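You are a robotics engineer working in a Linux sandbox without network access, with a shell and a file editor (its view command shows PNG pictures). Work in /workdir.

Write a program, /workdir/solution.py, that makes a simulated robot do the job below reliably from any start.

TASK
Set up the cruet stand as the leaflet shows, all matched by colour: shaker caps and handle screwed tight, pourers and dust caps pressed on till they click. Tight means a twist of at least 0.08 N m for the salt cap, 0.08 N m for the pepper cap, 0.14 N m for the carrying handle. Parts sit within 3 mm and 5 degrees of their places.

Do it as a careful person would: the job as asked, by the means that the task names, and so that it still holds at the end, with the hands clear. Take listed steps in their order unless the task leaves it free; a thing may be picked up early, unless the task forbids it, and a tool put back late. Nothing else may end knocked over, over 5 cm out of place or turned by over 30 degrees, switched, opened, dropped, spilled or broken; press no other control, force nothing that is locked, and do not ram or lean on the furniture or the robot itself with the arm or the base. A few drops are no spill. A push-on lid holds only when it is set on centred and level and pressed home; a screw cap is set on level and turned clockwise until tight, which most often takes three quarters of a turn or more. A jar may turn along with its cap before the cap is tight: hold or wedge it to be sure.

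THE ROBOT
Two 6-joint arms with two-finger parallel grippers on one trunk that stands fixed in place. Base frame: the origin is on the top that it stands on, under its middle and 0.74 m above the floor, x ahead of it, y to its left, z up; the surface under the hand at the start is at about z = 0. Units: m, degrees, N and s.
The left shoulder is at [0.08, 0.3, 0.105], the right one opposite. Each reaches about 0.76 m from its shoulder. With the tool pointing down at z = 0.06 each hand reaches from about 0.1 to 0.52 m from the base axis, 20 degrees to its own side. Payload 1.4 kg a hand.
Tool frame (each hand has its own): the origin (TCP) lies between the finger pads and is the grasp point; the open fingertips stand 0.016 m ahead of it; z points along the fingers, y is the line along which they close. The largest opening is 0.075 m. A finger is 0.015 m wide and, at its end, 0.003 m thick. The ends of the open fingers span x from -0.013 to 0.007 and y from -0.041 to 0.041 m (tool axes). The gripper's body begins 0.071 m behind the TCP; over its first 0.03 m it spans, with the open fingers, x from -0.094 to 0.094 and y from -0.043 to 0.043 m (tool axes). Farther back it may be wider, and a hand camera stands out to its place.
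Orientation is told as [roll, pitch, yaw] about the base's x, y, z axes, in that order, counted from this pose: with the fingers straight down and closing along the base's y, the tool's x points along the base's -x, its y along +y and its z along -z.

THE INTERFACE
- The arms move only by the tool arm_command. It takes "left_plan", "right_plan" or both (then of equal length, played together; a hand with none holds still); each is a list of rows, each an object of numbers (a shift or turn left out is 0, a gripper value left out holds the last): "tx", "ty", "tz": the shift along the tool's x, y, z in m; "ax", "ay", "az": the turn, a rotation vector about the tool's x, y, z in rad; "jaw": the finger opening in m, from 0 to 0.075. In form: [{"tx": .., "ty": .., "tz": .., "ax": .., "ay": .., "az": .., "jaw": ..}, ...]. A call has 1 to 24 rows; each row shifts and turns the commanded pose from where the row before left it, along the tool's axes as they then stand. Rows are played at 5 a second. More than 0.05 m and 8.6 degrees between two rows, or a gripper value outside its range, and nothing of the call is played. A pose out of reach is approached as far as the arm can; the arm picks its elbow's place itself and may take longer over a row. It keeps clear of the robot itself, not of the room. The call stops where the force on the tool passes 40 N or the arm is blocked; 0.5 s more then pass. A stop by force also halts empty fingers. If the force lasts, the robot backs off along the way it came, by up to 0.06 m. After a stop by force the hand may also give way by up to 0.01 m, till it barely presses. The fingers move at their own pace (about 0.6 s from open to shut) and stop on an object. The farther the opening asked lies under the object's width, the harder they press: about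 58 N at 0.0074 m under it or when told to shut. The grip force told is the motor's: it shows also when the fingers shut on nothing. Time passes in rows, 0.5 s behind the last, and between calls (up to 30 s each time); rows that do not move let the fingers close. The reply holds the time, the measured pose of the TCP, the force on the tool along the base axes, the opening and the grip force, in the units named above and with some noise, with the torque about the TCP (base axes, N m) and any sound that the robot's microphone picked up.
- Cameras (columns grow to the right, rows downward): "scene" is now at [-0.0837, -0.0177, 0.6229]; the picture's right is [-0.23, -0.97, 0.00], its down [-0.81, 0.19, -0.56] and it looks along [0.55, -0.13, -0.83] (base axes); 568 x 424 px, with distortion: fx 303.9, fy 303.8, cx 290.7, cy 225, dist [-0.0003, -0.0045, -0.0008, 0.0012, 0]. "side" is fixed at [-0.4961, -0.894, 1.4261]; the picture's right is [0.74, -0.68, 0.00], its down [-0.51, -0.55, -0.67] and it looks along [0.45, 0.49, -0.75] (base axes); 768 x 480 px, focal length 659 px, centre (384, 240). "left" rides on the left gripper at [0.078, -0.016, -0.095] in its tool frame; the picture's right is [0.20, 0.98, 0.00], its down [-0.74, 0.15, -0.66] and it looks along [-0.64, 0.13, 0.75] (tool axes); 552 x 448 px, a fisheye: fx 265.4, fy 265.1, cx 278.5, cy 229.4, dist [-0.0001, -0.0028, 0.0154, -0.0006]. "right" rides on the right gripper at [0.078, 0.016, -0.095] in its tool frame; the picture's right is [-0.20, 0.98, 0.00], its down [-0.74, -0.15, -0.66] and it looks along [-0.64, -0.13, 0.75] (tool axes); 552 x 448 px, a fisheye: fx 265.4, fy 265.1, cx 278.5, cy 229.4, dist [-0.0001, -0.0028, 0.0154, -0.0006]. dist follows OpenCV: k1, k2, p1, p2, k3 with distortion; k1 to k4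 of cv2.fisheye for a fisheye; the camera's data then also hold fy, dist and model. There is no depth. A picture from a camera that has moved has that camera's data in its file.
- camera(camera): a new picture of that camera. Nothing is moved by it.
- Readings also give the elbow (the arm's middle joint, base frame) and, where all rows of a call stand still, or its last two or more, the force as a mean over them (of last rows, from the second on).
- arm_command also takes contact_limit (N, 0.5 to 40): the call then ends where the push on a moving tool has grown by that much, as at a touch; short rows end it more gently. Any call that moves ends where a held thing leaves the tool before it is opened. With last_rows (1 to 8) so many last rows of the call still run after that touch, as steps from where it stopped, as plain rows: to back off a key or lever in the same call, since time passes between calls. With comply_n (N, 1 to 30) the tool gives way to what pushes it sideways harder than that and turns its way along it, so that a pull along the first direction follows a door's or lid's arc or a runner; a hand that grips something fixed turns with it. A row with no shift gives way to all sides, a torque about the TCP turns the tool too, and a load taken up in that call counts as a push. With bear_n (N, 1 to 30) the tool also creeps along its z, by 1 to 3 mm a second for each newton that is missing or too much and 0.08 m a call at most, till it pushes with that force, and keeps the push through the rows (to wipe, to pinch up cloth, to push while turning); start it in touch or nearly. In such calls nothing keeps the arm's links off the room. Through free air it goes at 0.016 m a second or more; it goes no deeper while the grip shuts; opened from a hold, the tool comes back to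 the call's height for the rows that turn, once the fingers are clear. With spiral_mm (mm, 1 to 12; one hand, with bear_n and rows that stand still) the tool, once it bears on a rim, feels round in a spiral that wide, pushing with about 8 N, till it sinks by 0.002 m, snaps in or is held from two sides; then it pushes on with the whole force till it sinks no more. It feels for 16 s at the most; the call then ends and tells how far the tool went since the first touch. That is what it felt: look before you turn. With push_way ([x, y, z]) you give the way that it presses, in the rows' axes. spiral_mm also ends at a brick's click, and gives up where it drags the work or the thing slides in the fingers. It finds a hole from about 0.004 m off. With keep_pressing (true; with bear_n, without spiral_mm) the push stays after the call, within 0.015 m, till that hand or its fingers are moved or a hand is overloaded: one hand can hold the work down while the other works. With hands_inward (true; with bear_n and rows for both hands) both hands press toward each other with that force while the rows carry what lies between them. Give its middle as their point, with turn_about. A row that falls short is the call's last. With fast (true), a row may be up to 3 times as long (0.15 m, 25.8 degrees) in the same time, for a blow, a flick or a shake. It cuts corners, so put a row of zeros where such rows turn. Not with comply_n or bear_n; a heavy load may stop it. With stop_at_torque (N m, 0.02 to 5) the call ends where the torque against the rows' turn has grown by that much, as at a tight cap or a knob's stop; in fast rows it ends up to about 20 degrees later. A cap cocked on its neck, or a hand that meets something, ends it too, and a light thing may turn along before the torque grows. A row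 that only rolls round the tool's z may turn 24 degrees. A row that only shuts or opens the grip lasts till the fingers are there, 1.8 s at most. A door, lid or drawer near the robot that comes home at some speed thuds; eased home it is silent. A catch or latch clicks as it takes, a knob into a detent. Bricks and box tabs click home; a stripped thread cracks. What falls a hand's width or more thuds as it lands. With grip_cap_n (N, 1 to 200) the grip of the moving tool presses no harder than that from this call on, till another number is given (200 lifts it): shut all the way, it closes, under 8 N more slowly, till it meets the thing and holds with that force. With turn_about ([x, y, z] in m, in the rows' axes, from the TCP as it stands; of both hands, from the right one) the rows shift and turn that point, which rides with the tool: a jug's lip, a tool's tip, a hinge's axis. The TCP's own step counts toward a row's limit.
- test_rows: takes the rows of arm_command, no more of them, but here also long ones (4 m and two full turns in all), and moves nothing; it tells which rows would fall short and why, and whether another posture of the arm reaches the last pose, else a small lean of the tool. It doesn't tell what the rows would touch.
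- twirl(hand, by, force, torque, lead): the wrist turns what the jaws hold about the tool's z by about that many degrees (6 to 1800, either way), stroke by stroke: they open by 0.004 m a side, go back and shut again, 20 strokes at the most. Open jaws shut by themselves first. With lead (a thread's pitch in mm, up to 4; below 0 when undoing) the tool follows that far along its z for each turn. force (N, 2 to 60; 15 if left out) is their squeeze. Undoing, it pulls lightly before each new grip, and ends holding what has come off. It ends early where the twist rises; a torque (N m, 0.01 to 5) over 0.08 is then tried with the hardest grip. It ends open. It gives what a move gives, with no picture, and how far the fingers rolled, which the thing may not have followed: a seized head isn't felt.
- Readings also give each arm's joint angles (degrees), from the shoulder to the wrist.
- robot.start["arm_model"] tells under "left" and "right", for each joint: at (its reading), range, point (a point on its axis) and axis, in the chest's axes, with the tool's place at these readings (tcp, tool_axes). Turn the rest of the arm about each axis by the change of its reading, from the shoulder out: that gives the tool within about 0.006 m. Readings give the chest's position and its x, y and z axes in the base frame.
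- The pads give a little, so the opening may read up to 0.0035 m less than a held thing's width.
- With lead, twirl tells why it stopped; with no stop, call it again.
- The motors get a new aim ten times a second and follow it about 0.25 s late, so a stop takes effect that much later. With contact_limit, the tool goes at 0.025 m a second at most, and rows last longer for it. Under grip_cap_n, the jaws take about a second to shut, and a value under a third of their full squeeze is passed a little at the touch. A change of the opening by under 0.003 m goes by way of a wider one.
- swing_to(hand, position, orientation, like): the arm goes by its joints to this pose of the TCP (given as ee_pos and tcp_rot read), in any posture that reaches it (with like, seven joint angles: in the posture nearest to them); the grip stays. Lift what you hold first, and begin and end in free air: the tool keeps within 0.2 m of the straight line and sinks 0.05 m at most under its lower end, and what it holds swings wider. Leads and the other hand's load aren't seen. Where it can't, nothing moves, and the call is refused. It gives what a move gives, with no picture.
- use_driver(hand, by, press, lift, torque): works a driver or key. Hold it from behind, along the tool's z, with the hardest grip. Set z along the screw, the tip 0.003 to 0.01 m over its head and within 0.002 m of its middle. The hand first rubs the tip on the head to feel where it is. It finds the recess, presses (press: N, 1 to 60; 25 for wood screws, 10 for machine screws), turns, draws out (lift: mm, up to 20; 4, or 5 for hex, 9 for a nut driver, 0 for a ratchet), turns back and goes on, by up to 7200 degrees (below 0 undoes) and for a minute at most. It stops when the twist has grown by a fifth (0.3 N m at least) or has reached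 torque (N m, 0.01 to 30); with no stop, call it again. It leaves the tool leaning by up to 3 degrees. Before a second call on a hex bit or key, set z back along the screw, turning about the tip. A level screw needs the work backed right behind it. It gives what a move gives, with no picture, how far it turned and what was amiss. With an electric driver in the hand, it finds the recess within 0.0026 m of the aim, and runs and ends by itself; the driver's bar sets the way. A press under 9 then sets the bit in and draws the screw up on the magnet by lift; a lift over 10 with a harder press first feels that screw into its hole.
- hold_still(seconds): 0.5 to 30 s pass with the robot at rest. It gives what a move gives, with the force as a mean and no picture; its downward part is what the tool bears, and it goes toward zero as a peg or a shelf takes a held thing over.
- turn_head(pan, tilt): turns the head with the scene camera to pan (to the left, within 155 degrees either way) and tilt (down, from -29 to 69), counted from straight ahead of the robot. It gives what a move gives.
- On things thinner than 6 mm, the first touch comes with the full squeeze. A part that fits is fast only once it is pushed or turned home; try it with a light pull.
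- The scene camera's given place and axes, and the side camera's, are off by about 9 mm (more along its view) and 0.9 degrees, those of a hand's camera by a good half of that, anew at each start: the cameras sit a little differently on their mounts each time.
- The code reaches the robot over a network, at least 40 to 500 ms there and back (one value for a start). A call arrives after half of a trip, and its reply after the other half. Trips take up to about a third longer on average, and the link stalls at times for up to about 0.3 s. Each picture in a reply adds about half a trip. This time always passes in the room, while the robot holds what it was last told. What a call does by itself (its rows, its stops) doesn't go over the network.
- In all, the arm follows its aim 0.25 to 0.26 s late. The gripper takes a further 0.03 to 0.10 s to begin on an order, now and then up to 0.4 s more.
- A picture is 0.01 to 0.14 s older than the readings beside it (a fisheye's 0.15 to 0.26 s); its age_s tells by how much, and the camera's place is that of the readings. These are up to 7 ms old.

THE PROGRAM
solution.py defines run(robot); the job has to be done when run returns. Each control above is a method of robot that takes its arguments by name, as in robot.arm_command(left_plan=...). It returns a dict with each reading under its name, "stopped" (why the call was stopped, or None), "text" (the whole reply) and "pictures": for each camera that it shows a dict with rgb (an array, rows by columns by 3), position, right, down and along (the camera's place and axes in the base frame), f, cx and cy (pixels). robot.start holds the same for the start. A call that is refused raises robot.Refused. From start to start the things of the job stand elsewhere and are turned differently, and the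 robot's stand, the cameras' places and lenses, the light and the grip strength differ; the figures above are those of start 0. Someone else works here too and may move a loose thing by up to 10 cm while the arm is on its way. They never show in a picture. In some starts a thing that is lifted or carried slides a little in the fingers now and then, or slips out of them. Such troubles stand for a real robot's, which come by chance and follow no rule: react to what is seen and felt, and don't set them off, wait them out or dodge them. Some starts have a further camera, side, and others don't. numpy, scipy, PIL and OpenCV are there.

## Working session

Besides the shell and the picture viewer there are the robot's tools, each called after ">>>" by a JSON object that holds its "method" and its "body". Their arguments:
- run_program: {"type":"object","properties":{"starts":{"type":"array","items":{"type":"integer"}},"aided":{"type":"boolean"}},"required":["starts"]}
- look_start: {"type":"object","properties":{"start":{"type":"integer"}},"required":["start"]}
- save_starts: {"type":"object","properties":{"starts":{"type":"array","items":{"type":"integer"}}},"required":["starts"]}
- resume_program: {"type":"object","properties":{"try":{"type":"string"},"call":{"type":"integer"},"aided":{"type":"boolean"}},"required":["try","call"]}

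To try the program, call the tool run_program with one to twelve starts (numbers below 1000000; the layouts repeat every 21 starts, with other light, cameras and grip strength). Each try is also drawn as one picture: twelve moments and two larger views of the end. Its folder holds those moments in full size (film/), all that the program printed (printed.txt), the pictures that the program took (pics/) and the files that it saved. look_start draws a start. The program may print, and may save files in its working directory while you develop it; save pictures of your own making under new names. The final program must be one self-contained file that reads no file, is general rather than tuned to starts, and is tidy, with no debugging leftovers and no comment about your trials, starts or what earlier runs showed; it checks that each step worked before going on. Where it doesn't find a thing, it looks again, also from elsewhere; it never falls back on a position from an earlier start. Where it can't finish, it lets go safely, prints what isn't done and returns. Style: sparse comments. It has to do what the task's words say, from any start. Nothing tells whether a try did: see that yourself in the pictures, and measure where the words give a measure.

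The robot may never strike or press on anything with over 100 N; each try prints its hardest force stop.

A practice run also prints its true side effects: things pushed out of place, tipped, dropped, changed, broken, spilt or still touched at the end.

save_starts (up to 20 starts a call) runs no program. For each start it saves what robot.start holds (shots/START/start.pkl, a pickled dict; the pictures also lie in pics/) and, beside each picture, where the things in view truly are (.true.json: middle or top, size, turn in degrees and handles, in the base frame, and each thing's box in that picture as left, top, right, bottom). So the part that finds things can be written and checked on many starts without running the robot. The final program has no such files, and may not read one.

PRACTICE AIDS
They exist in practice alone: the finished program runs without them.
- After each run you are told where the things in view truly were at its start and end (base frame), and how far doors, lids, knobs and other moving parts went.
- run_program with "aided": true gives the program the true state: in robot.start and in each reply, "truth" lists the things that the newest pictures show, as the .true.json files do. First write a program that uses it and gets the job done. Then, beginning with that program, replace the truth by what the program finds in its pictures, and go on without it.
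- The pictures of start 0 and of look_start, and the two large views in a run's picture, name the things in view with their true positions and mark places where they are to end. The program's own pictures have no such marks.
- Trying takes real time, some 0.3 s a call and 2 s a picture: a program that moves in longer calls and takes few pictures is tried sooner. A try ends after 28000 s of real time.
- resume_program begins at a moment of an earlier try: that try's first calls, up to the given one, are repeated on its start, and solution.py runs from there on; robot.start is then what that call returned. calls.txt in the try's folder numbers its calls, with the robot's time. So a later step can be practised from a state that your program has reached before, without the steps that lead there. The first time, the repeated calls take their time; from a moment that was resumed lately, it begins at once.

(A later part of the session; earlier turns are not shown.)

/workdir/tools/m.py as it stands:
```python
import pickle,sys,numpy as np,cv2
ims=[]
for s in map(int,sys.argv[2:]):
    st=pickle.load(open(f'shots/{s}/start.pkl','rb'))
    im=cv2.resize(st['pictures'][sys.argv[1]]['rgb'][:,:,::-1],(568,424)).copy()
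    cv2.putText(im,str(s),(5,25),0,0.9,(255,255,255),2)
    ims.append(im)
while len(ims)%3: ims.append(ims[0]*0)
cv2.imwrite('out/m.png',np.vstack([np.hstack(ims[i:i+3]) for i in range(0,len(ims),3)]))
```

View /workdir/out/m.png

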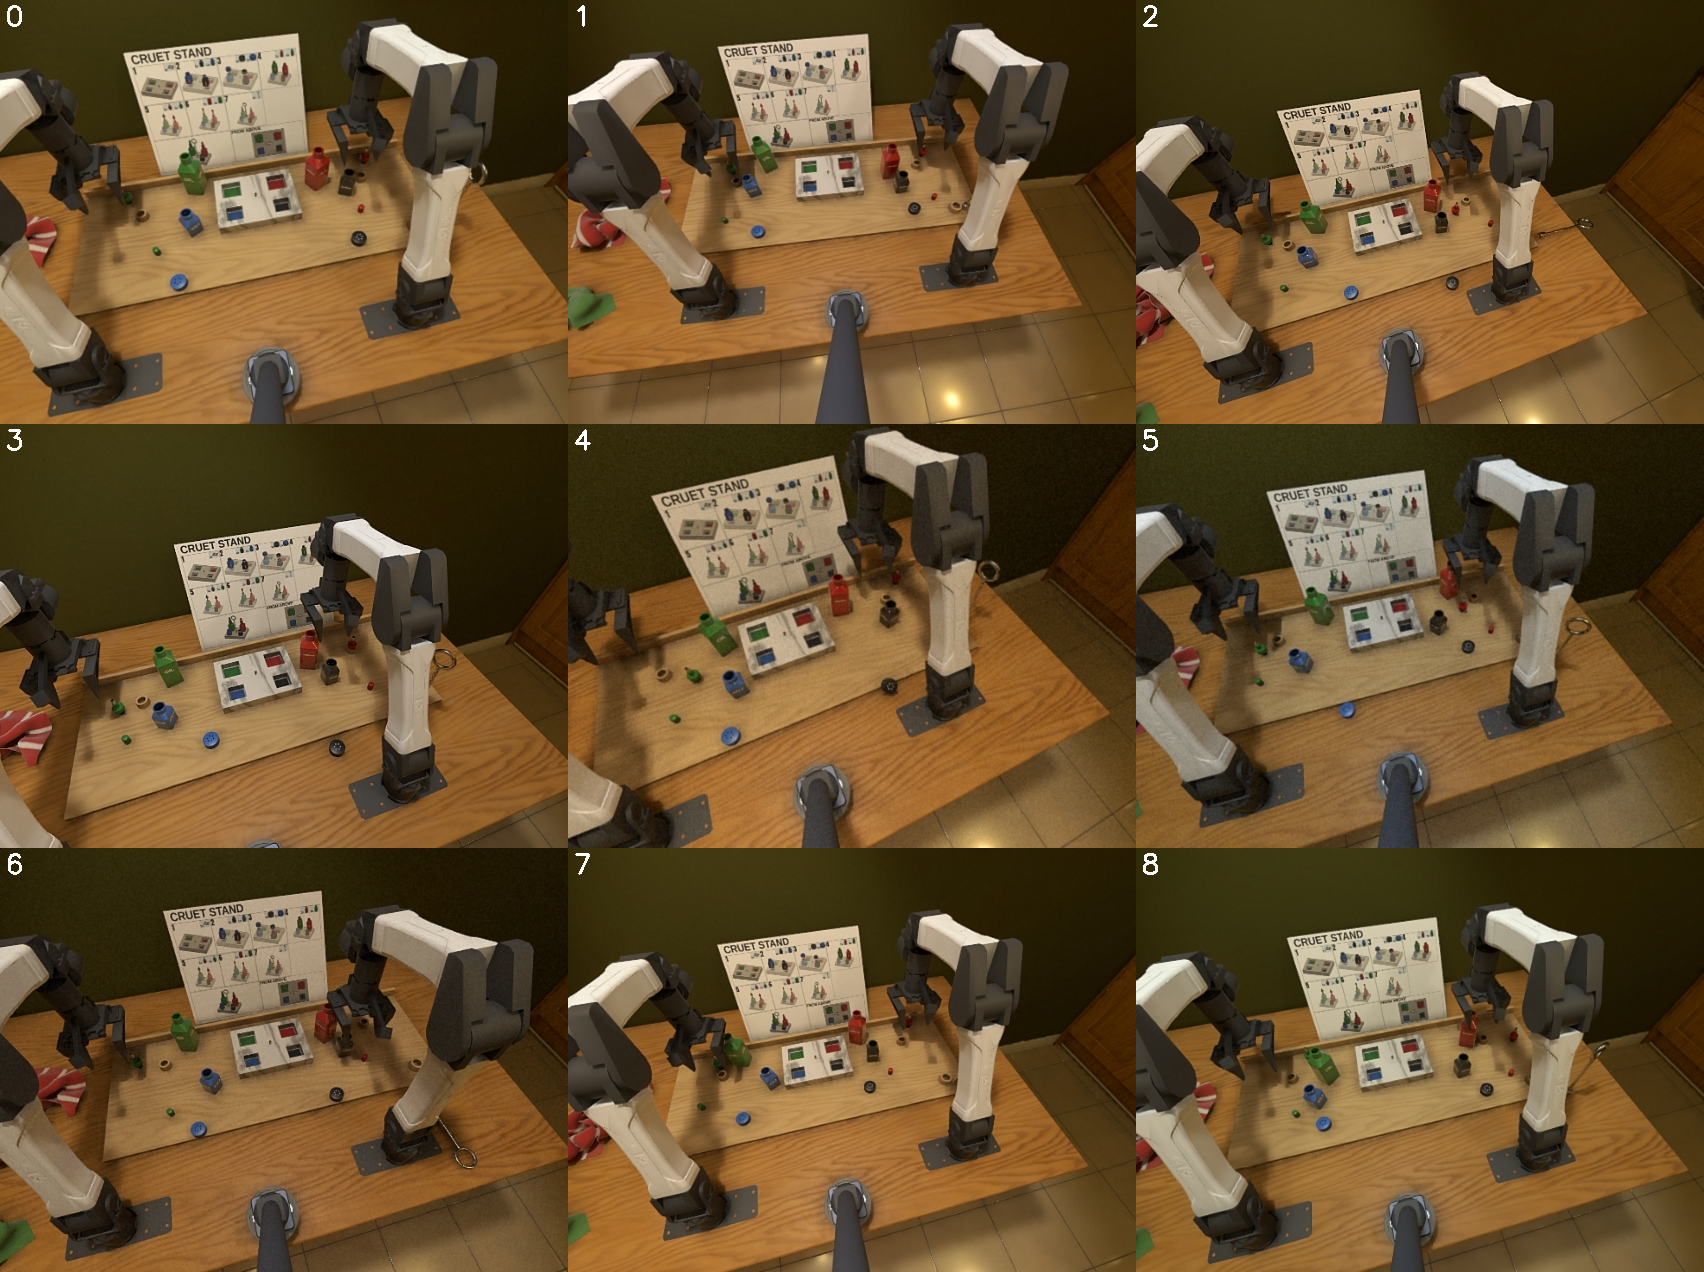

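```bash
cd /workdir; cat > tools/a2.py <<'E'
import pickle,json,glob,numpy as np,cv2
D={}
for s in range(40):
    T={}
    for f in glob.glob(f'shots/{s}/pics/*.true.json'):
        for t in json.load(open(f))['things']: T[t['name']]=t
    D[s]=T
for n in ['cruet base','cruet leaflet','carrying handle','oil pourer','vinegar pourer']:
    print(n)
    for s in range(40):
        t=D[s].get(n)
        if n in('cruet base','cruet leaflet','oil pourer','vinegar pourer') and s>22: break
        print('  ',s,t and (t['centre'],t['yaw'],t['tilt'],t['foot_top_z']))
for n in ['oil cruet','vinegar cruet','salt shaker','pepper shaker','oil dust cap','vinegar dust cap','salt cap','pepper cap']:
    C=np.array([D[s][n]['centre']+[D[s][n]['tilt']] for s in D if n in D[s]])
    print(n,len(C),C.min(0),C.max(0))
print({n for s in D for n in D[s]})
E
python3 tools/a2.py
```

```text
cruet base
   0 ([0.407, -0.038, 0.032], -90.0, 0, [0.012, 0.052])
   1 ([0.407, 0.012, 0.032], -90.0, 0, [0.012, 0.052])
   2 ([0.357, -0.038, 0.032], -90.0, 0, [0.012, 0.052])
   3 ([0.407, -0.088, 0.032], -90.0, 0, [0.012, 0.052])
   4 ([0.357, -0.038, 0.032], -90.0, 0, [0.012, 0.052])
   5 ([0.407, -0.038, 0.032], -90.0, 0, [0.012, 0.052])
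   6 ([0.407, -0.088, 0.032], -90.0, 0, [0.012, 0.052])
   7 ([0.407, 0.012, 0.032], -90.0, 0, [0.012, 0.052])
   8 ([0.407, -0.038, 0.032], -90.0, 0, [0.012, 0.052])
   9 ([0.407, 0.012, 0.032], -90.0, 0, [0.012, 0.052])
   10 ([0.407, 0.012, 0.032], -90.0, 0, [0.012, 0.052])
   11 ([0.407, 0.012, 0.032], -90.0, 0, [0.012, 0.052])
   12 ([0.407, 0.012, 0.032], -90.0, 0, [0.012, 0.052])
   13 ([0.407, 0.012, 0.032], -90.0, 0, [0.012, 0.052])
   14 ([0.407, 0.012, 0.032], -90.0, 0, [0.012, 0.052])
   15 ([0.407, -0.088, 0.032], -90.0, 0, [0.012, 0.052])
   16 ([0.357, -0.038, 0.032], -90.0, 0, [0.012, 0.052])
   17 ([0.407, 0.112, 0.032], -90.0, 0, [0.012, 0.052])
   18 ([0.407, 0.012, 0.032], -90.0, 0, [0.012, 0.052])
   19 ([0.407, 0.012, 0.032], -90.0, 0, [0.012, 0.052])
   20 ([0.407, 0.012, 0.032], -90.0, 0, [0.012, 0.052])
   21 ([0.407, -0.038, 0.032], -90.0, 0, [0.012, 0.052])
   22 ([0.407, 0.012, 0.032], -90.0, 0, [0.012, 0.052])
cruet leaflet
   0 ([0.661, -0.004, 0.133], -91.0, 0, [0.0, 0.265])
   1 ([0.653, 0.06, 0.133], -88.0, 0, [0.0, 0.265])
   2 ([0.607, -0.038, 0.133], -90.0, 0, [0.0, 0.265])
   3 ([0.659, -0.172, 0.133], -90.0, 0, [0.0, 0.265])
   4 ([0.601, -0.09, 0.133], -88.0, 0, [0.0, 0.265])
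   5 ([0.657, -0.038, 0.133], -90.0, 0, [0.0, 0.265])
   6 ([0.66, -0.103, 0.133], -91.0, 0, [0.0, 0.265])
   7 ([0.657, 0.012, 0.133], -89.0, 0, [0.0, 0.265])
   8 ([0.657, -0.038, 0.133], -90.0, 0, [0.0, 0.265])
   9 ([0.651, 0.061, 0.133], -90.0, 0, [0.0, 0.265])
   10 ([0.653, 0.002, 0.133], -92.0, 0, [0.0, 0.265])
   11 ([0.657, 0.012, 0.133], -90.0, 0, [0.0, 0.265])
   12 ([0.657, 0.012, 0.133], -90.0, 0, [0.0, 0.265])
   13 ([0.653, 0.005, 0.133], -92.0, 0, [0.0, 0.265])
   14 ([0.657, 0.012, 0.133], -90.0, 0, [0.0, 0.265])
   15 ([0.647, -0.096, 0.133], -90.0, 0, [0.0, 0.265])
   16 ([0.603, -0.041, 0.133], -92.0, 0, [0.0, 0.265])
   17 ([0.661, 0.112, 0.133], -89.0, 0, [0.0, 0.265])
   18 ([0.653, 0.025, 0.133], -92.0, 0, [0.0, 0.265])
   19 ([0.652, -0.011, 0.133], -91.0, 0, [0.0, 0.265])
   20 ([0.649, -0.012, 0.133], -90.0, 0, [0.0, 0.265])
   21 ([0.661, -0.004, 0.133], -91.0, 0, [0.0, 0.265])
   22 ([0.653, 0.06, 0.133], -88.0, 0, [0.0, 0.265])
carrying handle
   0 ([0.244, -0.463, 0.113], -2.0, 0, [0.012, 0.214])
   1 ([0.25, -0.378, 0.113], -55.0, 0, [0.012, 0.214])
   2 ([0.183, -0.59, 0.006], -180.0, 93, [-0.015, 0.027])
   3 ([0.205, -0.44, 0.113], -153.0, 0, [0.012, 0.214])
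   4 ([0.239, -0.485, 0.101], -162.0, 0, [0.0, 0.202])
   5 ([0.156, -0.421, 0.101], -130.0, 0, [0.0, 0.202])
   6 ([0.077, -0.432, 0.007], 94.0, 92, [-0.006, 0.021])
   7 ([0.231, -0.378, 0.113], -31.0, 0, [0.012, 0.214])
   8 ([0.196, -0.476, 0.101], 108.0, 0, [0.0, 0.202])
   9 ([0.245, -0.402, 0.113], 13.0, 0, [0.012, 0.214])
   10 ([0.244, -0.377, 0.113], 44.0, 0, [0.012, 0.214])
   11 ([0.097, -0.443, 0.007], -85.0, 92, [-0.006, 0.021])
   12 ([0.231, -0.388, 0.113], 175.0, 0, [0.012, 0.214])
   13 ([0.291, -0.393, 0.113], 109.0, 0, [0.012, 0.214])
   14 ([0.192, -0.348, 0.101], 47.0, 0, [0.0, 0.202])
   15 ([0.22, -0.515, 0.113], -129.0, 0, [0.012, 0.214])
   16 ([0.213, -0.353, 0.113], 153.0, 0, [0.012, 0.214])
   17 ([0.162, -0.211, 0.101], 174.0, 0, [0.0, 0.202])
   18 ([0.285, -0.379, 0.113], 172.0, 0, [0.012, 0.214])
   19 ([0.207, -0.352, 0.113], -1.0, 0, [0.012, 0.214])
   20 ([0.22, -0.4, 0.113], -47.0, 0, [0.012, 0.214])
   21 ([0.244, -0.463, 0.113], -2.0, 0, [0.012, 0.214])
   22 ([0.25, -0.378, 0.113], -55.0, 0, [0.012, 0.214])
   23 ([0.183, -0.59, 0.006], -180.0, 93, [-0.015, 0.027])
   24 ([0.205, -0.44, 0.113], -153.0, 0, [0.012, 0.214])
   25 ([0.239, -0.485, 0.101], -162.0, 0, [0.0, 0.202])
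   26 ([0.156, -0.421, 0.101], -130.0, 0, [0.0, 0.202])
   27 ([0.077, -0.432, 0.007], 94.0, 92, [-0.006, 0.021])
   28 ([0.231, -0.378, 0.113], -31.0, 0, [0.012, 0.214])
   29 ([0.196, -0.476, 0.101], 108.0, 0, [0.0, 0.202])
   30 ([0.245, -0.402, 0.113], 13.0, 0, [0.012, 0.214])
   31 ([0.244, -0.377, 0.113], 44.0, 0, [0.012, 0.214])
   32 ([0.097, -0.443, 0.007], -85.0, 92, [-0.006, 0.021])
   33 ([0.231, -0.388, 0.113], 175.0, 0, [0.012, 0.214])
   34 ([0.291, -0.393, 0.113], 109.0, 0, [0.012, 0.214])
   35 ([0.192, -0.348, 0.101], 47.0, 0, [0.0, 0.202])
   36 ([0.22, -0.515, 0.113], -129.0, 0, [0.012, 0.214])
   37 ([0.213, -0.353, 0.113], 153.0, 0, [0.012, 0.214])
   38 ([0.162, -0.211, 0.101], 174.0, 0, [0.0, 0.202])
   39 ([0.285, -0.379, 0.113], 172.0, 0, [0.012, 0.214])
oil pourer
   0 ([0.484, 0.285, 0.039], -79.0, 0, [0.012, 0.066])
   1 ([0.473, 0.316, 0.039], 88.0, 0, [0.012, 0.066])
   2 ([0.407, 0.303, 0.039], 52.0, 0, [0.012, 0.066])
   3 ([0.417, 0.248, 0.039], -175.0, 0, [0.012, 0.066])
   4 ([0.339, 0.18, 0.039], 132.0, 0, [0.012, 0.066])
   5 ([0.401, 0.286, 0.039], 6.0, 0, [0.012, 0.066])
   6 ([0.447, 0.266, 0.039], -22.0, 0, [0.012, 0.066])
   7 ([0.467, 0.308, 0.039], -104.0, 0, [0.012, 0.066])
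   8 ([0.49, 0.197, 0.039], -67.0, 0, [0.012, 0.066])
   9 ([0.478, 0.259, 0.039], -2.0, 0, [0.012, 0.066])
   10 ([0.487, 0.269, 0.039], 118.0, 0, [0.012, 0.066])
   11 ([0.484, 0.292, 0.039], -49.0, 0, [0.012, 0.066])
   12 ([0.391, 0.243, 0.039], 48.0, 0, [0.012, 0.066])
   13 ([0.478, 0.288, 0.039], -134.0, 0, [0.012, 0.066])
   14 ([0.427, 0.255, 0.039], -77.0, 0, [0.012, 0.066])
   15 ([0.486, 0.19, 0.039], 172.0, 0, [0.012, 0.066])
   16 ([0.368, 0.308, 0.039], 55.0, 0, [0.012, 0.066])
   17 ([0.488, 0.38, 0.039], 132.0, 0, [0.012, 0.066])
   18 ([0.445, 0.361, 0.039], -65.0, 0, [0.012, 0.066])
   19 ([0.441, 0.375, 0.039], 50.0, 0, [0.012, 0.066])
   20 ([0.413, 0.258, 0.039], 34.0, 0, [0.012, 0.066])
   21 ([0.484, 0.285, 0.039], -79.0, 0, [0.012, 0.066])
   22 ([0.473, 0.316, 0.039], 88.0, 0, [0.012, 0.066])
vinegar pourer
   0 ([0.484, -0.353, 0.039], -62.0, 0, [0.012, 0.066])
   1 ([0.468, -0.302, 0.039], -3.0, 0, [0.012, 0.066])
   2 ([0.344, -0.27, 0.039], -25.0, 0, [0.012, 0.066])
   3 ([0.427, -0.373, 0.041], -90.0, 0, [0.014, 0.068])
   4 ([0.427, -0.379, 0.039], -170.0, 0, [0.012, 0.066])
   5 ([0.395, -0.274, 0.039], -170.0, 0, [0.012, 0.066])
   6 ([0.477, -0.317, 0.039], 10.0, 0, [0.012, 0.066])
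   7 ([0.492, -0.322, 0.039], 139.0, 0, [0.012, 0.066])
   8 ([0.405, -0.411, 0.039], -100.0, 0, [0.012, 0.066])
   9 ([0.461, -0.228, 0.039], 81.0, 0, [0.012, 0.066])
   10 ([0.413, -0.331, 0.039], -68.0, 0, [0.012, 0.066])
   11 ([0.464, -0.325, 0.039], 22.0, 0, [0.012, 0.066])
   12 ([0.437, -0.335, 0.039], -77.0, 0, [0.012, 0.066])
   13 ([0.464, -0.238, 0.039], -49.0, 0, [0.012, 0.066])
   14 ([0.439, -0.31, 0.039], 9.0, 0, [0.012, 0.066])
   15 ([0.407, -0.447, 0.039], -121.0, 0, [0.012, 0.066])
   16 ([0.428, -0.332, 0.039], 64.0, 0, [0.012, 0.066])
   17 ([0.427, -0.173, 0.041], -90.0, 0, [0.014, 0.068])
   18 ([0.478, -0.292, 0.039], -177.0, 0, [0.012, 0.066])
   19 ([0.471, -0.26, 0.039], -170.0, 0, [0.012, 0.066])
   20 ([0.492, -0.295, 0.039], -142.0, 0, [0.012, 0.066])
   21 ([0.484, -0.353, 0.039], -62.0, 0, [0.012, 0.066])
   22 ([0.468, -0.302, 0.039], -3.0, 0, [0.012, 0.066])
oil cruet 40 [0.363 0.057 0.071 0.   ] [0.49  0.256 0.071 0.   ]
vinegar cruet 40 [ 0.391 -0.273  0.071  0.   ] [ 0.491 -0.102  0.071  0.   ]
salt shaker 40 [0.272 0.081 0.047 0.   ] [0.387 0.325 0.047 0.   ]
pepper shaker 40 [ 0.302 -0.346  0.047  0.   ] [ 0.396 -0.047  0.047  0.   ]
oil dust cap 40 [0.242 0.187 0.023 0.   ] [0.332 0.361 0.023 0.   ]
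vinegar dust cap 40 [ 0.257 -0.402  0.023  0.   ] [ 0.329 -0.188  0.023  0.   ]
salt cap 40 [0.146 0.05  0.008 0.   ] [2.85e-01 3.07e-01 2.00e-02 1.80e+02]
pepper cap 40 [ 0.124 -0.316  0.008  0.   ] [ 2.79e-01 -7.90e-02  2.00e-02  3.70e+01]
{'salt cap', 'red striped towel', 'green napkin', 'vinegar cruet', 'pepper shaker', 'cruet board', 'vinegar dust cap', 'salt shaker', 'oil pourer', 'pepper cap', 'cruet leaflet', 'vinegar pourer', 'oil cruet', 'cruet base', 'oil dust cap', 'carrying handle'}
```

```bash
cd /workdir; cat >> tools/a2.py <<'E'
print('-----')
for s in range(21):
    b=D[s]['cruet base']['centre']
    print(s,'base',b[:2],' | '.join(f"{n[:9]} {D[s][n]['centre']} t{D[s][n]['tilt']}" for n in ['salt cap','pepper cap']))
for s in range(21):
    b=D[s]['cruet base']['centre']
    print(s,' | '.join(f"{n[:9]} {D[s][n]['centre'][:2]} {D[s][n]['yaw']:.0f}" for n in ['oil cruet','vinegar cruet','salt shaker','pepper shaker','oil dust cap','vinegar dust cap']))
E
python3 tools/a2.py | sed -n '/-----/,$p'; python3 tools/m.py scene 9 10 11 12 13 14 15 16 17 18 19 20
```

```text
-----
0 base [0.407, -0.038] salt cap [0.225, 0.16, 0.02] t0 | pepper ca [0.244, -0.252, 0.02] t0
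1 base [0.407, 0.012] salt cap [0.243, 0.221, 0.02] t0 | pepper ca [0.262, -0.227, 0.02] t0
2 base [0.357, -0.038] salt cap [0.177, 0.091, 0.02] t0 | pepper ca [0.124, -0.174, 0.008] t0
3 base [0.407, -0.088] salt cap [0.272, 0.05, 0.02] t0 | pepper ca [0.171, -0.212, 0.008] t0
4 base [0.357, -0.038] salt cap [0.174, 0.133, 0.02] t0 | pepper ca [0.145, -0.212, 0.017] t37
5 base [0.407, -0.038] salt cap [0.181, 0.093, 0.008] t0 | pepper ca [0.264, -0.242, 0.02] t0
6 base [0.407, -0.088] salt cap [0.218, 0.126, 0.02] t0 | pepper ca [0.222, -0.213, 0.02] t0
7 base [0.407, 0.012] salt cap [0.265, 0.231, 0.02] t0 | pepper ca [0.279, -0.125, 0.02] t0
8 base [0.407, -0.038] salt cap [0.261, 0.164, 0.02] t0 | pepper ca [0.252, -0.264, 0.02] t0
9 base [0.407, 0.012] salt cap [0.24, 0.15, 0.02] t0 | pepper ca [0.223, -0.208, 0.02] t0
10 base [0.407, 0.012] salt cap [0.285, 0.239, 0.02] t0 | pepper ca [0.266, -0.079, 0.02] t0
11 base [0.407, 0.012] salt cap [0.277, 0.209, 0.02] t0 | pepper ca [0.172, -0.192, 0.008] t0
12 base [0.407, 0.012] salt cap [0.18, 0.2, 0.008] t0 | pepper ca [0.208, -0.193, 0.02] t0
13 base [0.407, 0.012] salt cap [0.146, 0.145, 0.008] t180 | pepper ca [0.189, -0.124, 0.015] t25
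14 base [0.407, 0.012] salt cap [0.182, 0.175, 0.008] t0 | pepper ca [0.241, -0.121, 0.02] t0
15 base [0.407, -0.088] salt cap [0.279, 0.125, 0.02] t0 | pepper ca [0.273, -0.316, 0.02] t0
16 base [0.357, -0.038] salt cap [0.221, 0.227, 0.02] t0 | pepper ca [0.205, -0.158, 0.02] t0
17 base [0.407, 0.112] salt cap [0.277, 0.307, 0.02] t0 | pepper ca [0.173, -0.098, 0.008] t0
18 base [0.407, 0.012] salt cap [0.229, 0.244, 0.02] t0 | pepper ca [0.235, -0.081, 0.02] t0
19 base [0.407, 0.012] salt cap [0.22, 0.206, 0.02] t0 | pepper ca [0.226, -0.145, 0.02] t0
20 base [0.407, 0.012] salt cap [0.225, 0.172, 0.02] t0 | pepper ca [0.257, -0.118, 0.02] t0
0 oil cruet [0.49, 0.109] 72 | vinegar c [0.438, -0.201] 30 | salt shak [0.361, 0.124] -57 | pepper sh [0.396, -0.271] 63 | oil dust  [0.313, 0.208] 167 | vinegar d [0.324, -0.286] 16
1 oil cruet [0.483, 0.202] 119 | vinegar c [0.406, -0.176] -86 | salt shak [0.387, 0.241] -164 | pepper sh [0.343, -0.202] -177 | oil dust  [0.292, 0.317] -115 | vinegar d [0.294, -0.295] 83
2 oil cruet [0.419, 0.158] -109 | vinegar c [0.392, -0.205] -124 | salt shak [0.305, 0.187] -86 | pepper sh [0.302, -0.204] 169 | oil dust  [0.242, 0.257] 115 | vinegar d [0.266, -0.359] 33
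3 oil cruet [0.481, 0.122] -76 | vinegar c [0.419, -0.238] -115 | salt shak [0.353, 0.141] -26 | pepper sh [0.35, -0.27] -177 | oil dust  [0.332, 0.23] 15 | vinegar d [0.29, -0.359] -111
4 oil cruet [0.402, 0.105] -67 | vinegar c [0.399, -0.196] 78 | salt shak [0.273, 0.096] 6 | pepper sh [0.311, -0.296] 106 | oil dust  [0.257, 0.232] -90 | vinegar d [0.257, -0.402] 173
5 oil cruet [0.475, 0.121] 58 | vinegar c [0.472, -0.258] 19 | salt shak [0.327, 0.183] -22 | pepper sh [0.348, -0.184] 126 | oil dust  [0.309, 0.291] -179 | vinegar d [0.298, -0.323] 101
6 oil cruet [0.482, 0.129] 162 | vinegar c [0.415, -0.247] 26 | salt shak [0.328, 0.081] 139 | pepper sh [0.347, -0.278] -90 | oil dust  [0.279, 0.187] 8 | vinegar d [0.308, -0.324] -96
7 oil cruet [0.473, 0.238] 166 | vinegar c [0.475, -0.135] 149 | salt shak [0.364, 0.151] 31 | pepper sh [0.387, -0.162] -99 | oil dust  [0.33, 0.346] -171 | vinegar d [0.316, -0.199] 60
8 oil cruet [0.408, 0.147] -136 | vinegar c [0.435, -0.273] -29 | salt shak [0.332, 0.178] 56 | pepper sh [0.329, -0.219] 99 | oil dust  [0.307, 0.232] -90 | vinegar d [0.285, -0.35] -57
9 oil cruet [0.41, 0.23] -86 | vinegar c [0.42, -0.156] -61 | salt shak [0.348, 0.226] -157 | pepper sh [0.347, -0.178] -90 | oil dust  [0.272, 0.249] -49 | vinegar d [0.318, -0.329] 2
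10 oil cruet [0.422, 0.181] 149 | vinegar c [0.491, -0.225] 149 | salt shak [0.347, 0.202] -90 | pepper sh [0.348, -0.205] -65 | oil dust  [0.307, 0.282] -90 | vinegar d [0.307, -0.258] -90
11 oil cruet [0.44, 0.173] -142 | vinegar c [0.414, -0.163] 128 | salt shak [0.334, 0.167] -180 | pepper sh [0.354, -0.236] 0 | oil dust  [0.301, 0.3] -94 | vinegar d [0.307, -0.258] -90
12 oil cruet [0.409, 0.17] 124 | vinegar c [0.433, -0.192] -112 | salt shak [0.331, 0.164] -113 | pepper sh [0.327, -0.138] -97 | oil dust  [0.292, 0.241] 94 | vinegar d [0.285, -0.258] -118
13 oil cruet [0.447, 0.202] -90 | vinegar c [0.406, -0.159] -14 | salt shak [0.361, 0.152] 109 | pepper sh [0.347, -0.178] -90 | oil dust  [0.273, 0.226] 105 | vinegar d [0.307, -0.258] -90
14 oil cruet [0.419, 0.154] 110 | vinegar c [0.485, -0.202] -179 | salt shak [0.347, 0.202] -90 | pepper sh [0.37, -0.164] 44 | oil dust  [0.302, 0.266] 117 | vinegar d [0.329, -0.328] 160
15 oil cruet [0.479, 0.057] -50 | vinegar c [0.412, -0.259] 111 | salt shak [0.36, 0.114] 131 | pepper sh [0.373, -0.346] 139 | oil dust  [0.331, 0.223] 15 | vinegar d [0.317, -0.383] -69
16 oil cruet [0.363, 0.151] 55 | vinegar c [0.431, -0.183] 42 | salt shak [0.272, 0.132] 20 | pepper sh [0.347, -0.179] -50 | oil dust  [0.253, 0.28] -177 | vinegar d [0.257, -0.308] -90
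17 oil cruet [0.418, 0.256] 99 | vinegar c [0.457, -0.102] 163 | salt shak [0.386, 0.325] -62 | pepper sh [0.379, -0.047] -76 | oil dust  [0.325, 0.349] 135 | vinegar d [0.31, -0.188] 136
18 oil cruet [0.462, 0.236] -65 | vinegar c [0.416, -0.201] 54 | salt shak [0.348, 0.221] 125 | pepper sh [0.389, -0.131] 164 | oil dust  [0.299, 0.261] -55 | vinegar d [0.307, -0.258] -90
19 oil cruet [0.464, 0.19] -114 | vinegar c [0.49, -0.199] 127 | salt shak [0.37, 0.206] -46 | pepper sh [0.357, -0.132] 2 | oil dust  [0.29, 0.315] 98 | vinegar d [0.281, -0.246] 95
20 oil cruet [0.414, 0.195] 94 | vinegar c [0.391, -0.207] -64 | salt shak [0.33, 0.219] -68 | pepper sh [0.326, -0.188] -2 | oil dust  [0.292, 0.361] 6 | vinegar d [0.273, -0.223] 51
```

View /workdir/out/m.png

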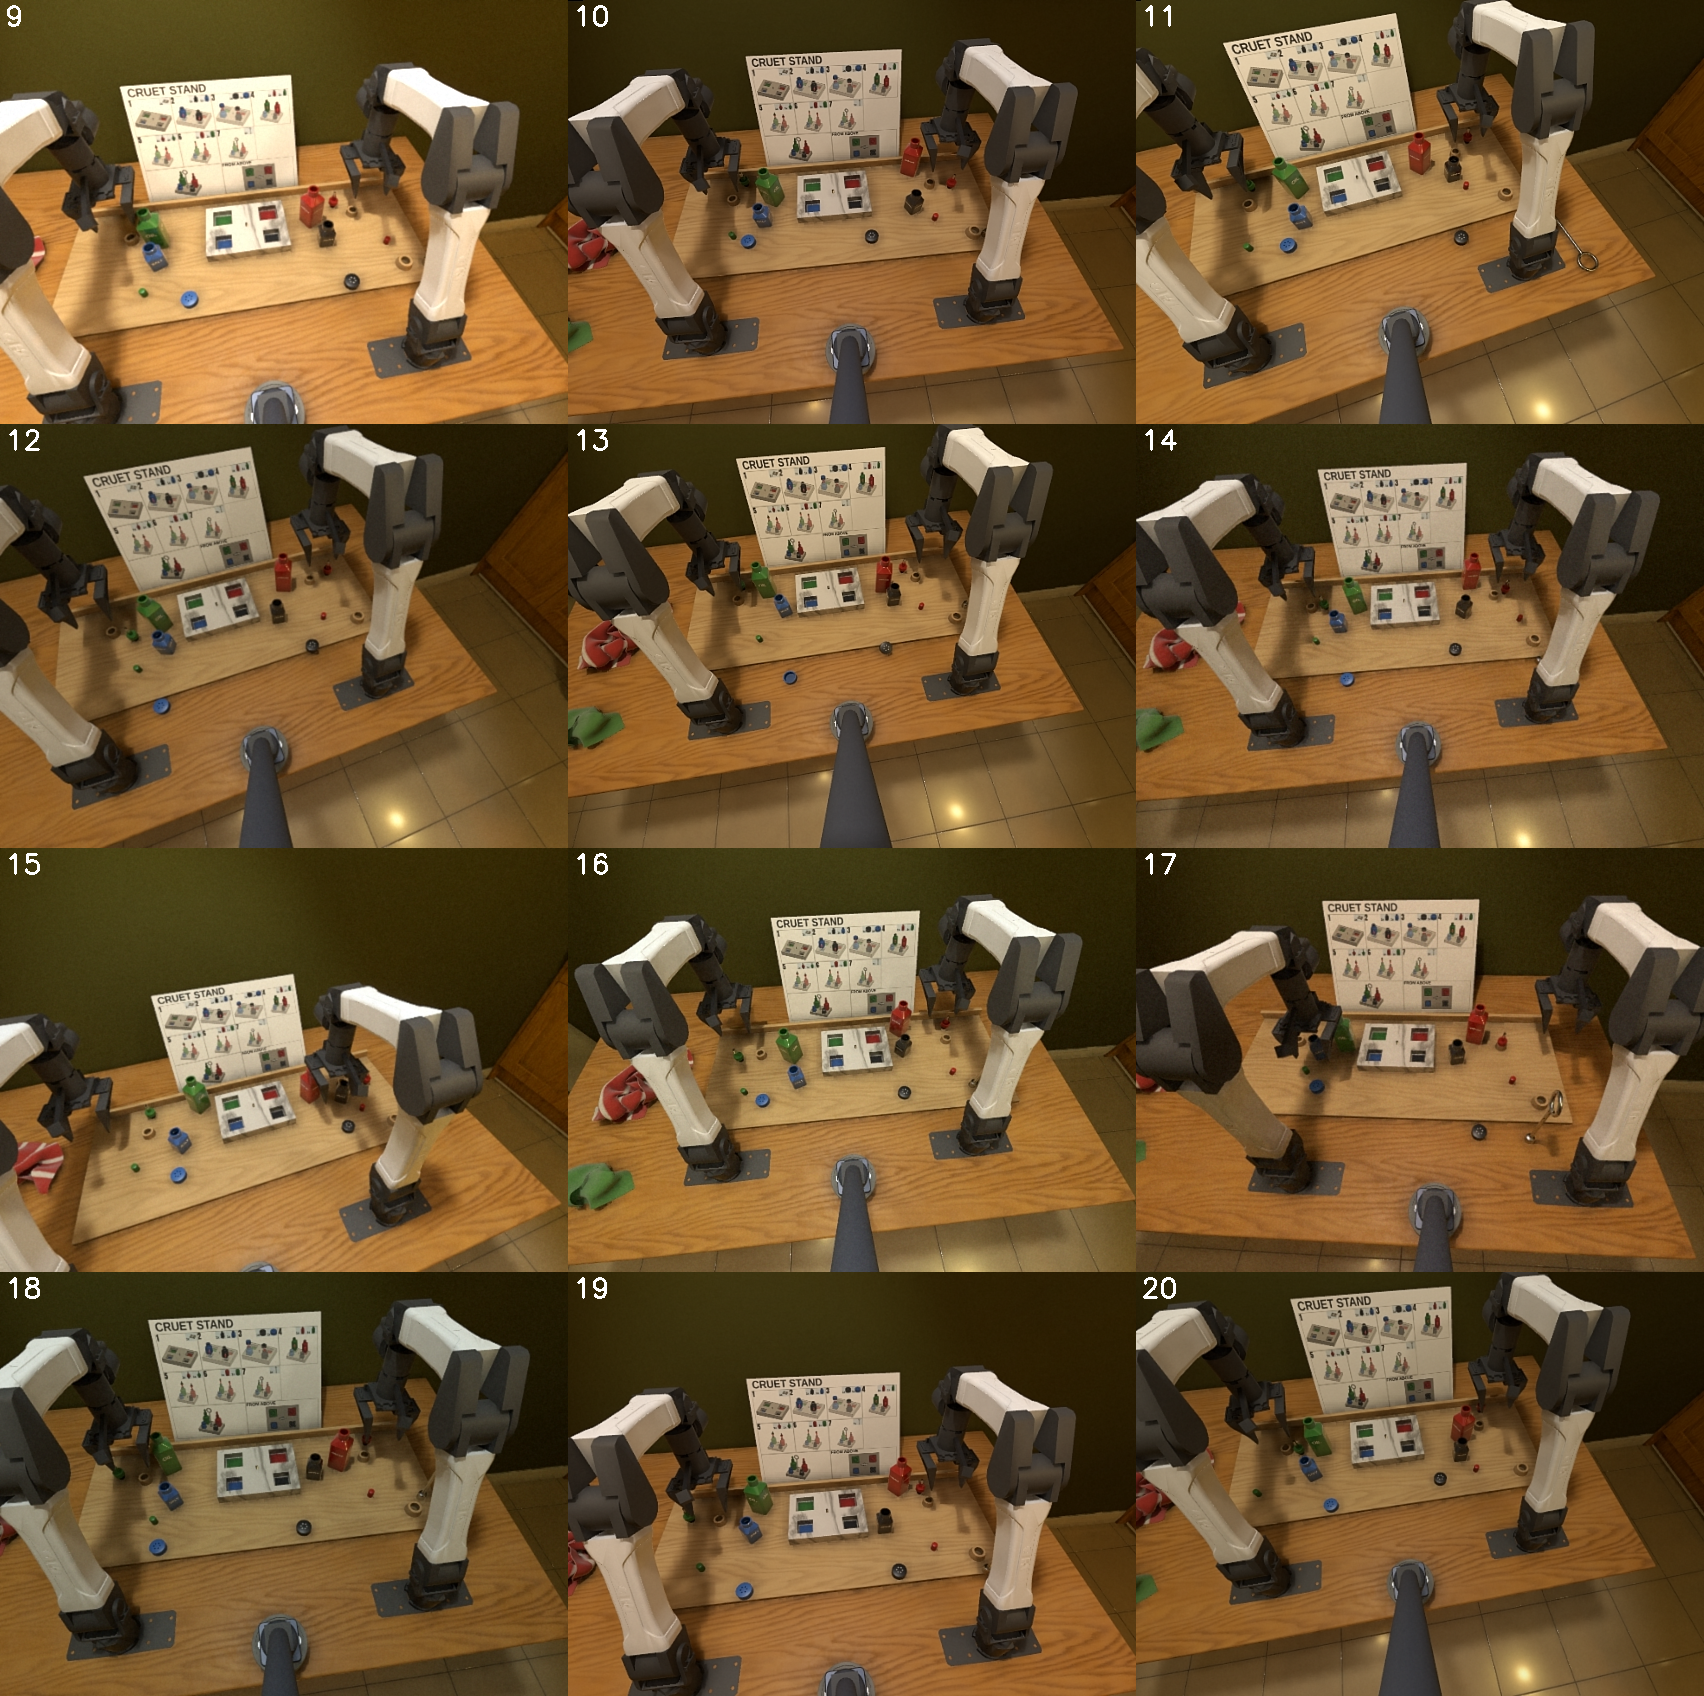

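```bash
cd /workdir; cat > tools/kin.py <<'E'
import pickle,numpy as np
from scipy.spatial.transform import Rotation as Rot
from scipy.optimize import least_squares
R0=np.diag([-1.,1,-1])
def rpy(r): return Rot.from_euler('xyz',r,degrees=True).as_matrix()@R0
def torpy(R): return Rot.from_matrix(R@R0).as_euler('xyz',degrees=True)
st=pickle.load(open('/workdir/shots/0/start.pkl','rb'))
class Arm:
    def __init__(s,m,chest):
        s.i=[0,1,3,4,5,6]
        s.at=np.array(m['at'])[s.i]; s.rng=np.array(m['range'])[s.i]
        s.pt=np.array(m['point'])[s.i]+chest; s.ax=np.array(m['axis'])[s.i]
        s.ax/=np.linalg.norm(s.ax,axis=1)[:,None]
        s.tcp=np.array(m['tcp'])+chest; s.R=Rot.from_matrix(np.array(m['tool_axes']).T).as_matrix()
    def fk(s,q):
        R=np.eye(3);t=np.zeros(3)
        for k in range(6):
            r=Rot.from_rotvec(s.ax[k]*np.radians(q[k]-s.at[k])).as_matrix()
            t=t+R@(s.pt[k]-r@s.pt[k]); R=R@r
        return R@s.tcp+t,R@s.R
    def ik(s,p,R,q0=None):
        def f(q):
            a,b=s.fk(q); return np.r_[(a-p)*1000,Rot.from_matrix(b@R.T).as_rotvec()*200]
        q0=np.clip(s.at if q0 is None else q0,s.rng[:,0]+.1,s.rng[:,1]-.1)
        r=least_squares(f,q0,bounds=(s.rng[:,0],s.rng[:,1]))
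        return r.x,np.linalg.norm(r.fun)
A={h:Arm(st['arm_model'][h],np.array(st['chest position'])) for h in('left','right')}
if __name__=='__main__':
    a=A['right']
    for xy in [(0.44,-0.04),(0.407,0.012),(0.407,0.112),(0.357,-0.038),(0.44,0.06),(0.24,-0.46),(0.2,-0.35),(0.156,-0.42),(0.16,-0.21),(0.49,-0.3)]:
        for z in (0.03,0.1,0.15,0.18,0.2,0.22,0.25,0.28):
            az=np.degrees(np.arctan2(xy[1]+0.3,xy[0]-0.06))
            o=[]
            for dy in (-90,-45,0,45,90):
                q,e=a.ik(np.r_[xy,z],rpy([0,0,az+dy]))
                o.append('%4.0f(e%3.0f)'%(q[3],e))
            print(xy,z,*o)
E
python3 tools/kin.py
```

```text
(0.44, -0.04) 0.03   72(e  0)   81(e  0)   87(e  0)   81(e  0)   72(e  0)
(0.44, -0.04) 0.1   88(e  2)   88(e 16)   88(e 22)   88(e 16)   88(e  2)
(0.44, -0.04) 0.15   88(e 22)   88(e 35)   88(e 41)   88(e 35)   88(e 22)
(0.44, -0.04) 0.18   88(e 35)   88(e 48)   88(e 53)   88(e 48)   88(e 35)
(0.44, -0.04) 0.2   88(e 44)   88(e 57)   88(e 62)   88(e 57)   88(e 44)
(0.44, -0.04) 0.22   88(e 53)   88(e 66)   88(e 71)   88(e 66)   88(e 53)
(0.44, -0.04) 0.25   88(e 67)   88(e 80)   88(e 86)   88(e 80)   88(e 67)
(0.44, -0.04) 0.28   88(e 81)   88(e 94)   88(e100)   88(e 94)   88(e 81)
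(0.407, 0.012) 0.03   74(e  0)   84(e  0)   88(e  3)   84(e  0)   74(e  0)
(0.407, 0.012) 0.1   88(e  5)   88(e 19)   88(e 25)   88(e 19)   88(e  5)
(0.407, 0.012) 0.15   88(e 24)   88(e 38)   88(e 44)   88(e 38)   88(e 24)
(0.407, 0.012) 0.18   88(e 37)   88(e 50)   88(e 56)   88(e 50)   88(e 37)
(0.407, 0.012) 0.2   88(e 46)   88(e 59)   88(e 65)   88(e 59)   88(e 46)
(0.407, 0.012) 0.22   88(e 55)   88(e 68)   88(e 74)   88(e 68)   88(e 55)
(0.407, 0.012) 0.25   88(e 68)   88(e 82)   88(e 88)   88(e 82)   88(e 68)
(0.407, 0.012) 0.28   88(e 82)   88(e 96)   88(e102)   88(e 96)   88(e 82)
(0.407, 0.112) 0.03   88(e 20)   86(e 39)   84(e 47)   86(e 39)   88(e 20)
(0.407, 0.112) 0.1   88(e 38)   88(e 56)   88(e 64)   88(e 56)   88(e 38)
(0.407, 0.112) 0.15   88(e 54)   88(e 71)   88(e 79)   88(e 72)   88(e 54)
(0.407, 0.112) 0.18   88(e 65)   88(e 82)   88(e 90)   88(e 82)   88(e 65)
(0.407, 0.112) 0.2   88(e 73)   88(e 90)   88(e 98)   88(e 90)   88(e 73)
(0.407, 0.112) 0.22   88(e 80)   88(e 98)   88(e105)   88(e 98)   88(e 80)
(0.407, 0.112) 0.25   88(e 93)   88(e110)   88(e118)   88(e110)   88(e 93)
(0.407, 0.112) 0.28   88(e106)   88(e123)   88(e131)   88(e123)   88(e106)
(0.357, -0.038) 0.03   62(e  0)   66(e  0)   68(e  0)   66(e  0)   62(e  0)
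(0.357, -0.038) 0.1   77(e  0)   81(e  0)   84(e  0)   81(e  0)   77(e  0)
(0.357, -0.038) 0.15   88(e  2)   88(e 12)   88(e 16)   88(e 12)   88(e  2)
(0.357, -0.038) 0.18   88(e 17)   88(e 26)   88(e 30)   88(e 26)   88(e 17)
(0.357, -0.038) 0.2   88(e 27)   88(e 36)   88(e 40)   88(e 36)   88(e 27)
(0.357, -0.038) 0.22   88(e 37)   88(e 46)   88(e 51)   88(e 46)   88(e 37)
(0.357, -0.038) 0.25   88(e 52)   88(e 62)   88(e 66)   88(e 62)   88(e 52)
(0.357, -0.038) 0.28   88(e 68)   88(e 78)   88(e 82)   88(e 78)   88(e 68)
(0.44, 0.06) 0.03   88(e 11)   88(e 29)   86(e 37)   88(e 29)   88(e 11)
(0.44, 0.06) 0.1   88(e 30)   88(e 47)   88(e 55)   88(e 47)   88(e 30)
(0.44, 0.06) 0.15   88(e 47)   88(e 64)   88(e 71)   88(e 64)   88(e 47)
(0.44, 0.06) 0.18   88(e 58)   88(e 75)   88(e 82)   88(e 75)   88(e 58)
(0.44, 0.06) 0.2   88(e 66)   88(e 83)   88(e 90)   88(e 83)   88(e 66)
(0.44, 0.06) 0.22   88(e 74)   88(e 91)   88(e 98)   88(e 91)   88(e 74)
(0.44, 0.06) 0.25   88(e 87)   88(e103)   88(e111)   88(e103)   88(e 87)
(0.44, 0.06) 0.28   88(e100)   88(e117)   88(e124)   88(e117)   88(e100)
(0.24, -0.46) 0.03   53(e  0)   53(e  0)   54(e  0)   53(e  0)   53(e  0)
(0.24, -0.46) 0.1   70(e  0)   70(e  0)   70(e  0)   70(e  0)   70(e  0)
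(0.24, -0.46) 0.15   81(e  0)   81(e  0)   81(e  0)   81(e  0)   81(e  0)
(0.24, -0.46) 0.18   88(e  0)   88(e  0)   88(e  0)   88(e  0)   88(e  0)
(0.24, -0.46) 0.2   88(e 14)   88(e 13)   88(e 14)   88(e 13)   88(e 14)
(0.24, -0.46) 0.22   88(e 27)   88(e 27)   88(e 27)   88(e 27)   88(e 27)
(0.24, -0.46) 0.25   88(e 46)   88(e 46)   88(e 47)   88(e 46)   88(e 46)
(0.24, -0.46) 0.28   88(e 64)   88(e 66)   88(e 67)   88(e 66)   88(e 64)
(0.2, -0.35) 0.03   58(e  0)   56(e  0)   55(e  0)   56(e  0)   58(e  0)
(0.2, -0.35) 0.1   76(e  0)   73(e  0)   72(e  0)   73(e  0)   76(e  0)
(0.2, -0.35) 0.15   87(e  0)   84(e  0)   84(e  0)   84(e  0)   87(e  0)
(0.2, -0.35) 0.18   88(e 18)   88(e 10)   88(e  8)   88(e 10)   88(e 18)
(0.2, -0.35) 0.2   88(e 32)   88(e 26)   88(e 23)   88(e 26)   88(e 32)
(0.2, -0.35) 0.22   88(e 46)   88(e 40)   88(e 38)   88(e 40)   88(e 46)
(0.2, -0.35) 0.25   88(e 66)   88(e 62)   88(e 60)   88(e 62)   88(e 66)
(0.2, -0.35) 0.28   88(e 86)   88(e 82)   88(e 81)   88(e 82)   88(e 86)
(0.156, -0.42) 0.03   58(e  0)   55(e  0)   55(e  0)   55(e  0)   58(e  0)
(0.156, -0.42) 0.1   75(e  0)   73(e  0)   72(e  0)   73(e  0)   75(e  0)
(0.156, -0.42) 0.15   86(e  0)   84(e  0)   83(e  0)   84(e  0)   86(e  0)
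(0.156, -0.42) 0.18   88(e 16)   88(e  9)   88(e  7)   88(e  9)   88(e 16)
(0.156, -0.42) 0.2   88(e 31)   88(e 24)   88(e 22)   88(e 24)   88(e 31)
(0.156, -0.42) 0.22   88(e 45)   88(e 39)   88(e 37)   88(e 39)   88(e 45)
(0.156, -0.42) 0.25   88(e 65)   88(e 60)   88(e 59)   88(e 60)   88(e 65)
(0.156, -0.42) 0.28   88(e 84)   88(e 81)   88(e 80)   88(e 81)   88(e 84)
(0.16, -0.21) 0.03   60(e  0)   57(e  0)   56(e  0)   57(e  0)   60(e  0)
(0.16, -0.21) 0.1   78(e  0)   75(e  0)   74(e  0)   75(e  0)   78(e  0)
(0.16, -0.21) 0.15   88(e  1)   86(e  0)   85(e  0)   86(e  0)   88(e  1)
(0.16, -0.21) 0.18   88(e 23)   88(e 15)   88(e 12)   88(e 15)   88(e 23)
(0.16, -0.21) 0.2   88(e 38)   88(e 30)   88(e 27)   88(e 30)   88(e 38)
(0.16, -0.21) 0.22   88(e 51)   88(e 45)   88(e 42)   88(e 45)   88(e 51)
(0.16, -0.21) 0.25   88(e 72)   88(e 66)   88(e 64)   88(e 66)   88(e 72)
(0.16, -0.21) 0.28   88(e 91)   88(e 87)   88(e 85)   88(e 87)   88(e 91)
(0.49, -0.3) 0.03   67(e  0)   72(e  0)   75(e  0)   72(e  0)   67(e  0)
(0.49, -0.3) 0.1   82(e  0)   88(e  2)   88(e  8)   88(e  2)   82(e  0)
(0.49, -0.3) 0.15   88(e 12)   88(e 23)   88(e 28)   88(e 23)   88(e 12)
(0.49, -0.3) 0.18   88(e 26)   88(e 37)   88(e 42)   88(e 37)   88(e 26)
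(0.49, -0.3) 0.2   88(e 35)   88(e 46)   88(e 51)   88(e 46)   88(e 35)
(0.49, -0.3) 0.22   88(e 44)   88(e 56)   88(e 61)   88(e 56)   88(e 45)
(0.49, -0.3) 0.25   88(e 59)   88(e 70)   88(e 76)   88(e 70)   88(e 59)
(0.49, -0.3) 0.28   88(e 74)   88(e 86)   88(e 91)   88(e 86)   88(e 74)
```

```bash
cd /workdir; mkdir -p src; cat > src/x0.py <<'E'
import pickle, time, os, sys
import numpy as np, cv2
from scipy.spatial.transform import Rotation as Rot
R0=np.diag([-1.,1,-1])
def rpy(r): return Rot.from_euler('xyz',r,degrees=True).as_matrix()@R0
def torpy(R): return Rot.from_matrix(R@R0).as_euler('xyz',degrees=True)
LOG=[]
class W:
    def __init__(s,robot): s.robot=robot; s.last=robot.start; LOG.append(('start',{},robot.start))
    def call(s,name,**k):
        r=getattr(s.robot,name)(**k)
        LOG.append((name,k,r))
        if 'left_ee_pos' in r: s.last=r
        return r
    def pose(s,h): return np.array(s.last[h+'_ee_pos']),rpy(s.last[h+'_tcp_rot'])
    def rows(s,p0,Ra,p1,Rb,step=0.04,ang=8):
        rv=Rot.from_matrix(Ra.T@Rb).as_rotvec()
        n=int(max(1,np.ceil(np.linalg.norm(p1-p0)/step),np.ceil(np.degrees(np.linalg.norm(rv))/ang)))
        out=[];R=Ra
        for i in range(n):
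            t=R.T@(p1-p0)/n
            out.append(dict(tx=t[0],ty=t[1],tz=t[2],ax=rv[0]/n,ay=rv[1]/n,az=rv[2]/n))
            R=R@Rot.from_rotvec(rv/n).as_matrix()
        return [{k:float(v) for k,v in r.items()} for r in out]
    def go(s,h,p,R,**k):
        a,b=s.pose(h)
        rows=s.rows(a,b,np.array(p,float),R)
        for i in range(0,len(rows),24):
            r=s.call('arm_command',**{h+'_plan':rows[i:i+24]},**k)
        print('go',h,np.round(p,4),torpy(R).round(1),'->',r[h+'_ee_pos'],r[h+'_tcp_rot'],r[h+'_wrist_force'],r['stopped'],r['time_s'])
        return r
def save():
    pickle.dump(LOG,open('log.pkl','wb'))
E
cat src/x0.py - > solution.py <<'E'
def run(robot):
    w=W(robot)
    print(os.getcwd(), sys.version, [a for a in dir(robot) if a[0]!='_'])
    try:
        r=w.call('arm_command',left_plan=[{}]); print(r['text']); print(r.keys(), r['pictures'].keys())
        for i in range(3):
            r=w.call('arm_command',left_plan=[{}]); print(r['left_ee_pos'],r['left_tcp_rot'],r['time_s'])
        for i in range(4):
            r=w.call('arm_command',left_plan=[{'tz':-0.005}]); print(r['left_ee_pos'],r['left_tcp_rot'],r['time_s'])
        for i in range(4):
            r=w.call('arm_command',left_plan=[{'tz':0.005}]); print(r['left_ee_pos'],r['left_tcp_rot'],r['time_s'])
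        for i in range(6):
            r=w.call('arm_command',left_plan=[{'ty':0.002}]); print(r['left_ee_pos'],r['left_tcp_rot'],r['time_s'])
        r=w.call('camera',camera='left'); print(r['text']); print(r.keys())
        r=w.call('test_rows',left_plan=[{'tz':-0.15}]); print(r['text']); print(r.keys())
        r=w.call('turn_head',pan=0,tilt=35); print(r['text'],r['pictures'].keys())
        w.call('camera',camera='scene')
        w.go('left',[0.40,0.29,0.24],rpy([0,-35,0]))
        w.go('left',[0.50,0.12,0.25],rpy([0,-45,-20]))
        w.call('camera',camera='left')
        w.go('left',[0.55,0.10,0.24],rpy([0,-35,-10]))
        w.call('camera',camera='left')
        w.go('left',[0.55,0.0,0.24],rpy([0,-35,-10]))
        w.call('camera',camera='left')
        w.go('left',[0.55,-0.1,0.24],rpy([0,-35,-10]))
        w.call('camera',camera='left')
        w.go('left',[0.55,-0.06,0.16],rpy([0,-30,-10]))
        w.call('camera',camera='left')
        w.go('left',[0.55,0.06,0.18],rpy([0,-30,-10]))
        w.call('camera',camera='left')
        w.go('left',[0.42,0.02,0.17],rpy([0,-25,-30]))
        w.call('camera',camera='left')
        w.call('camera',camera='scene')
    finally:
        save()
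E
```

```text
(no output)
```

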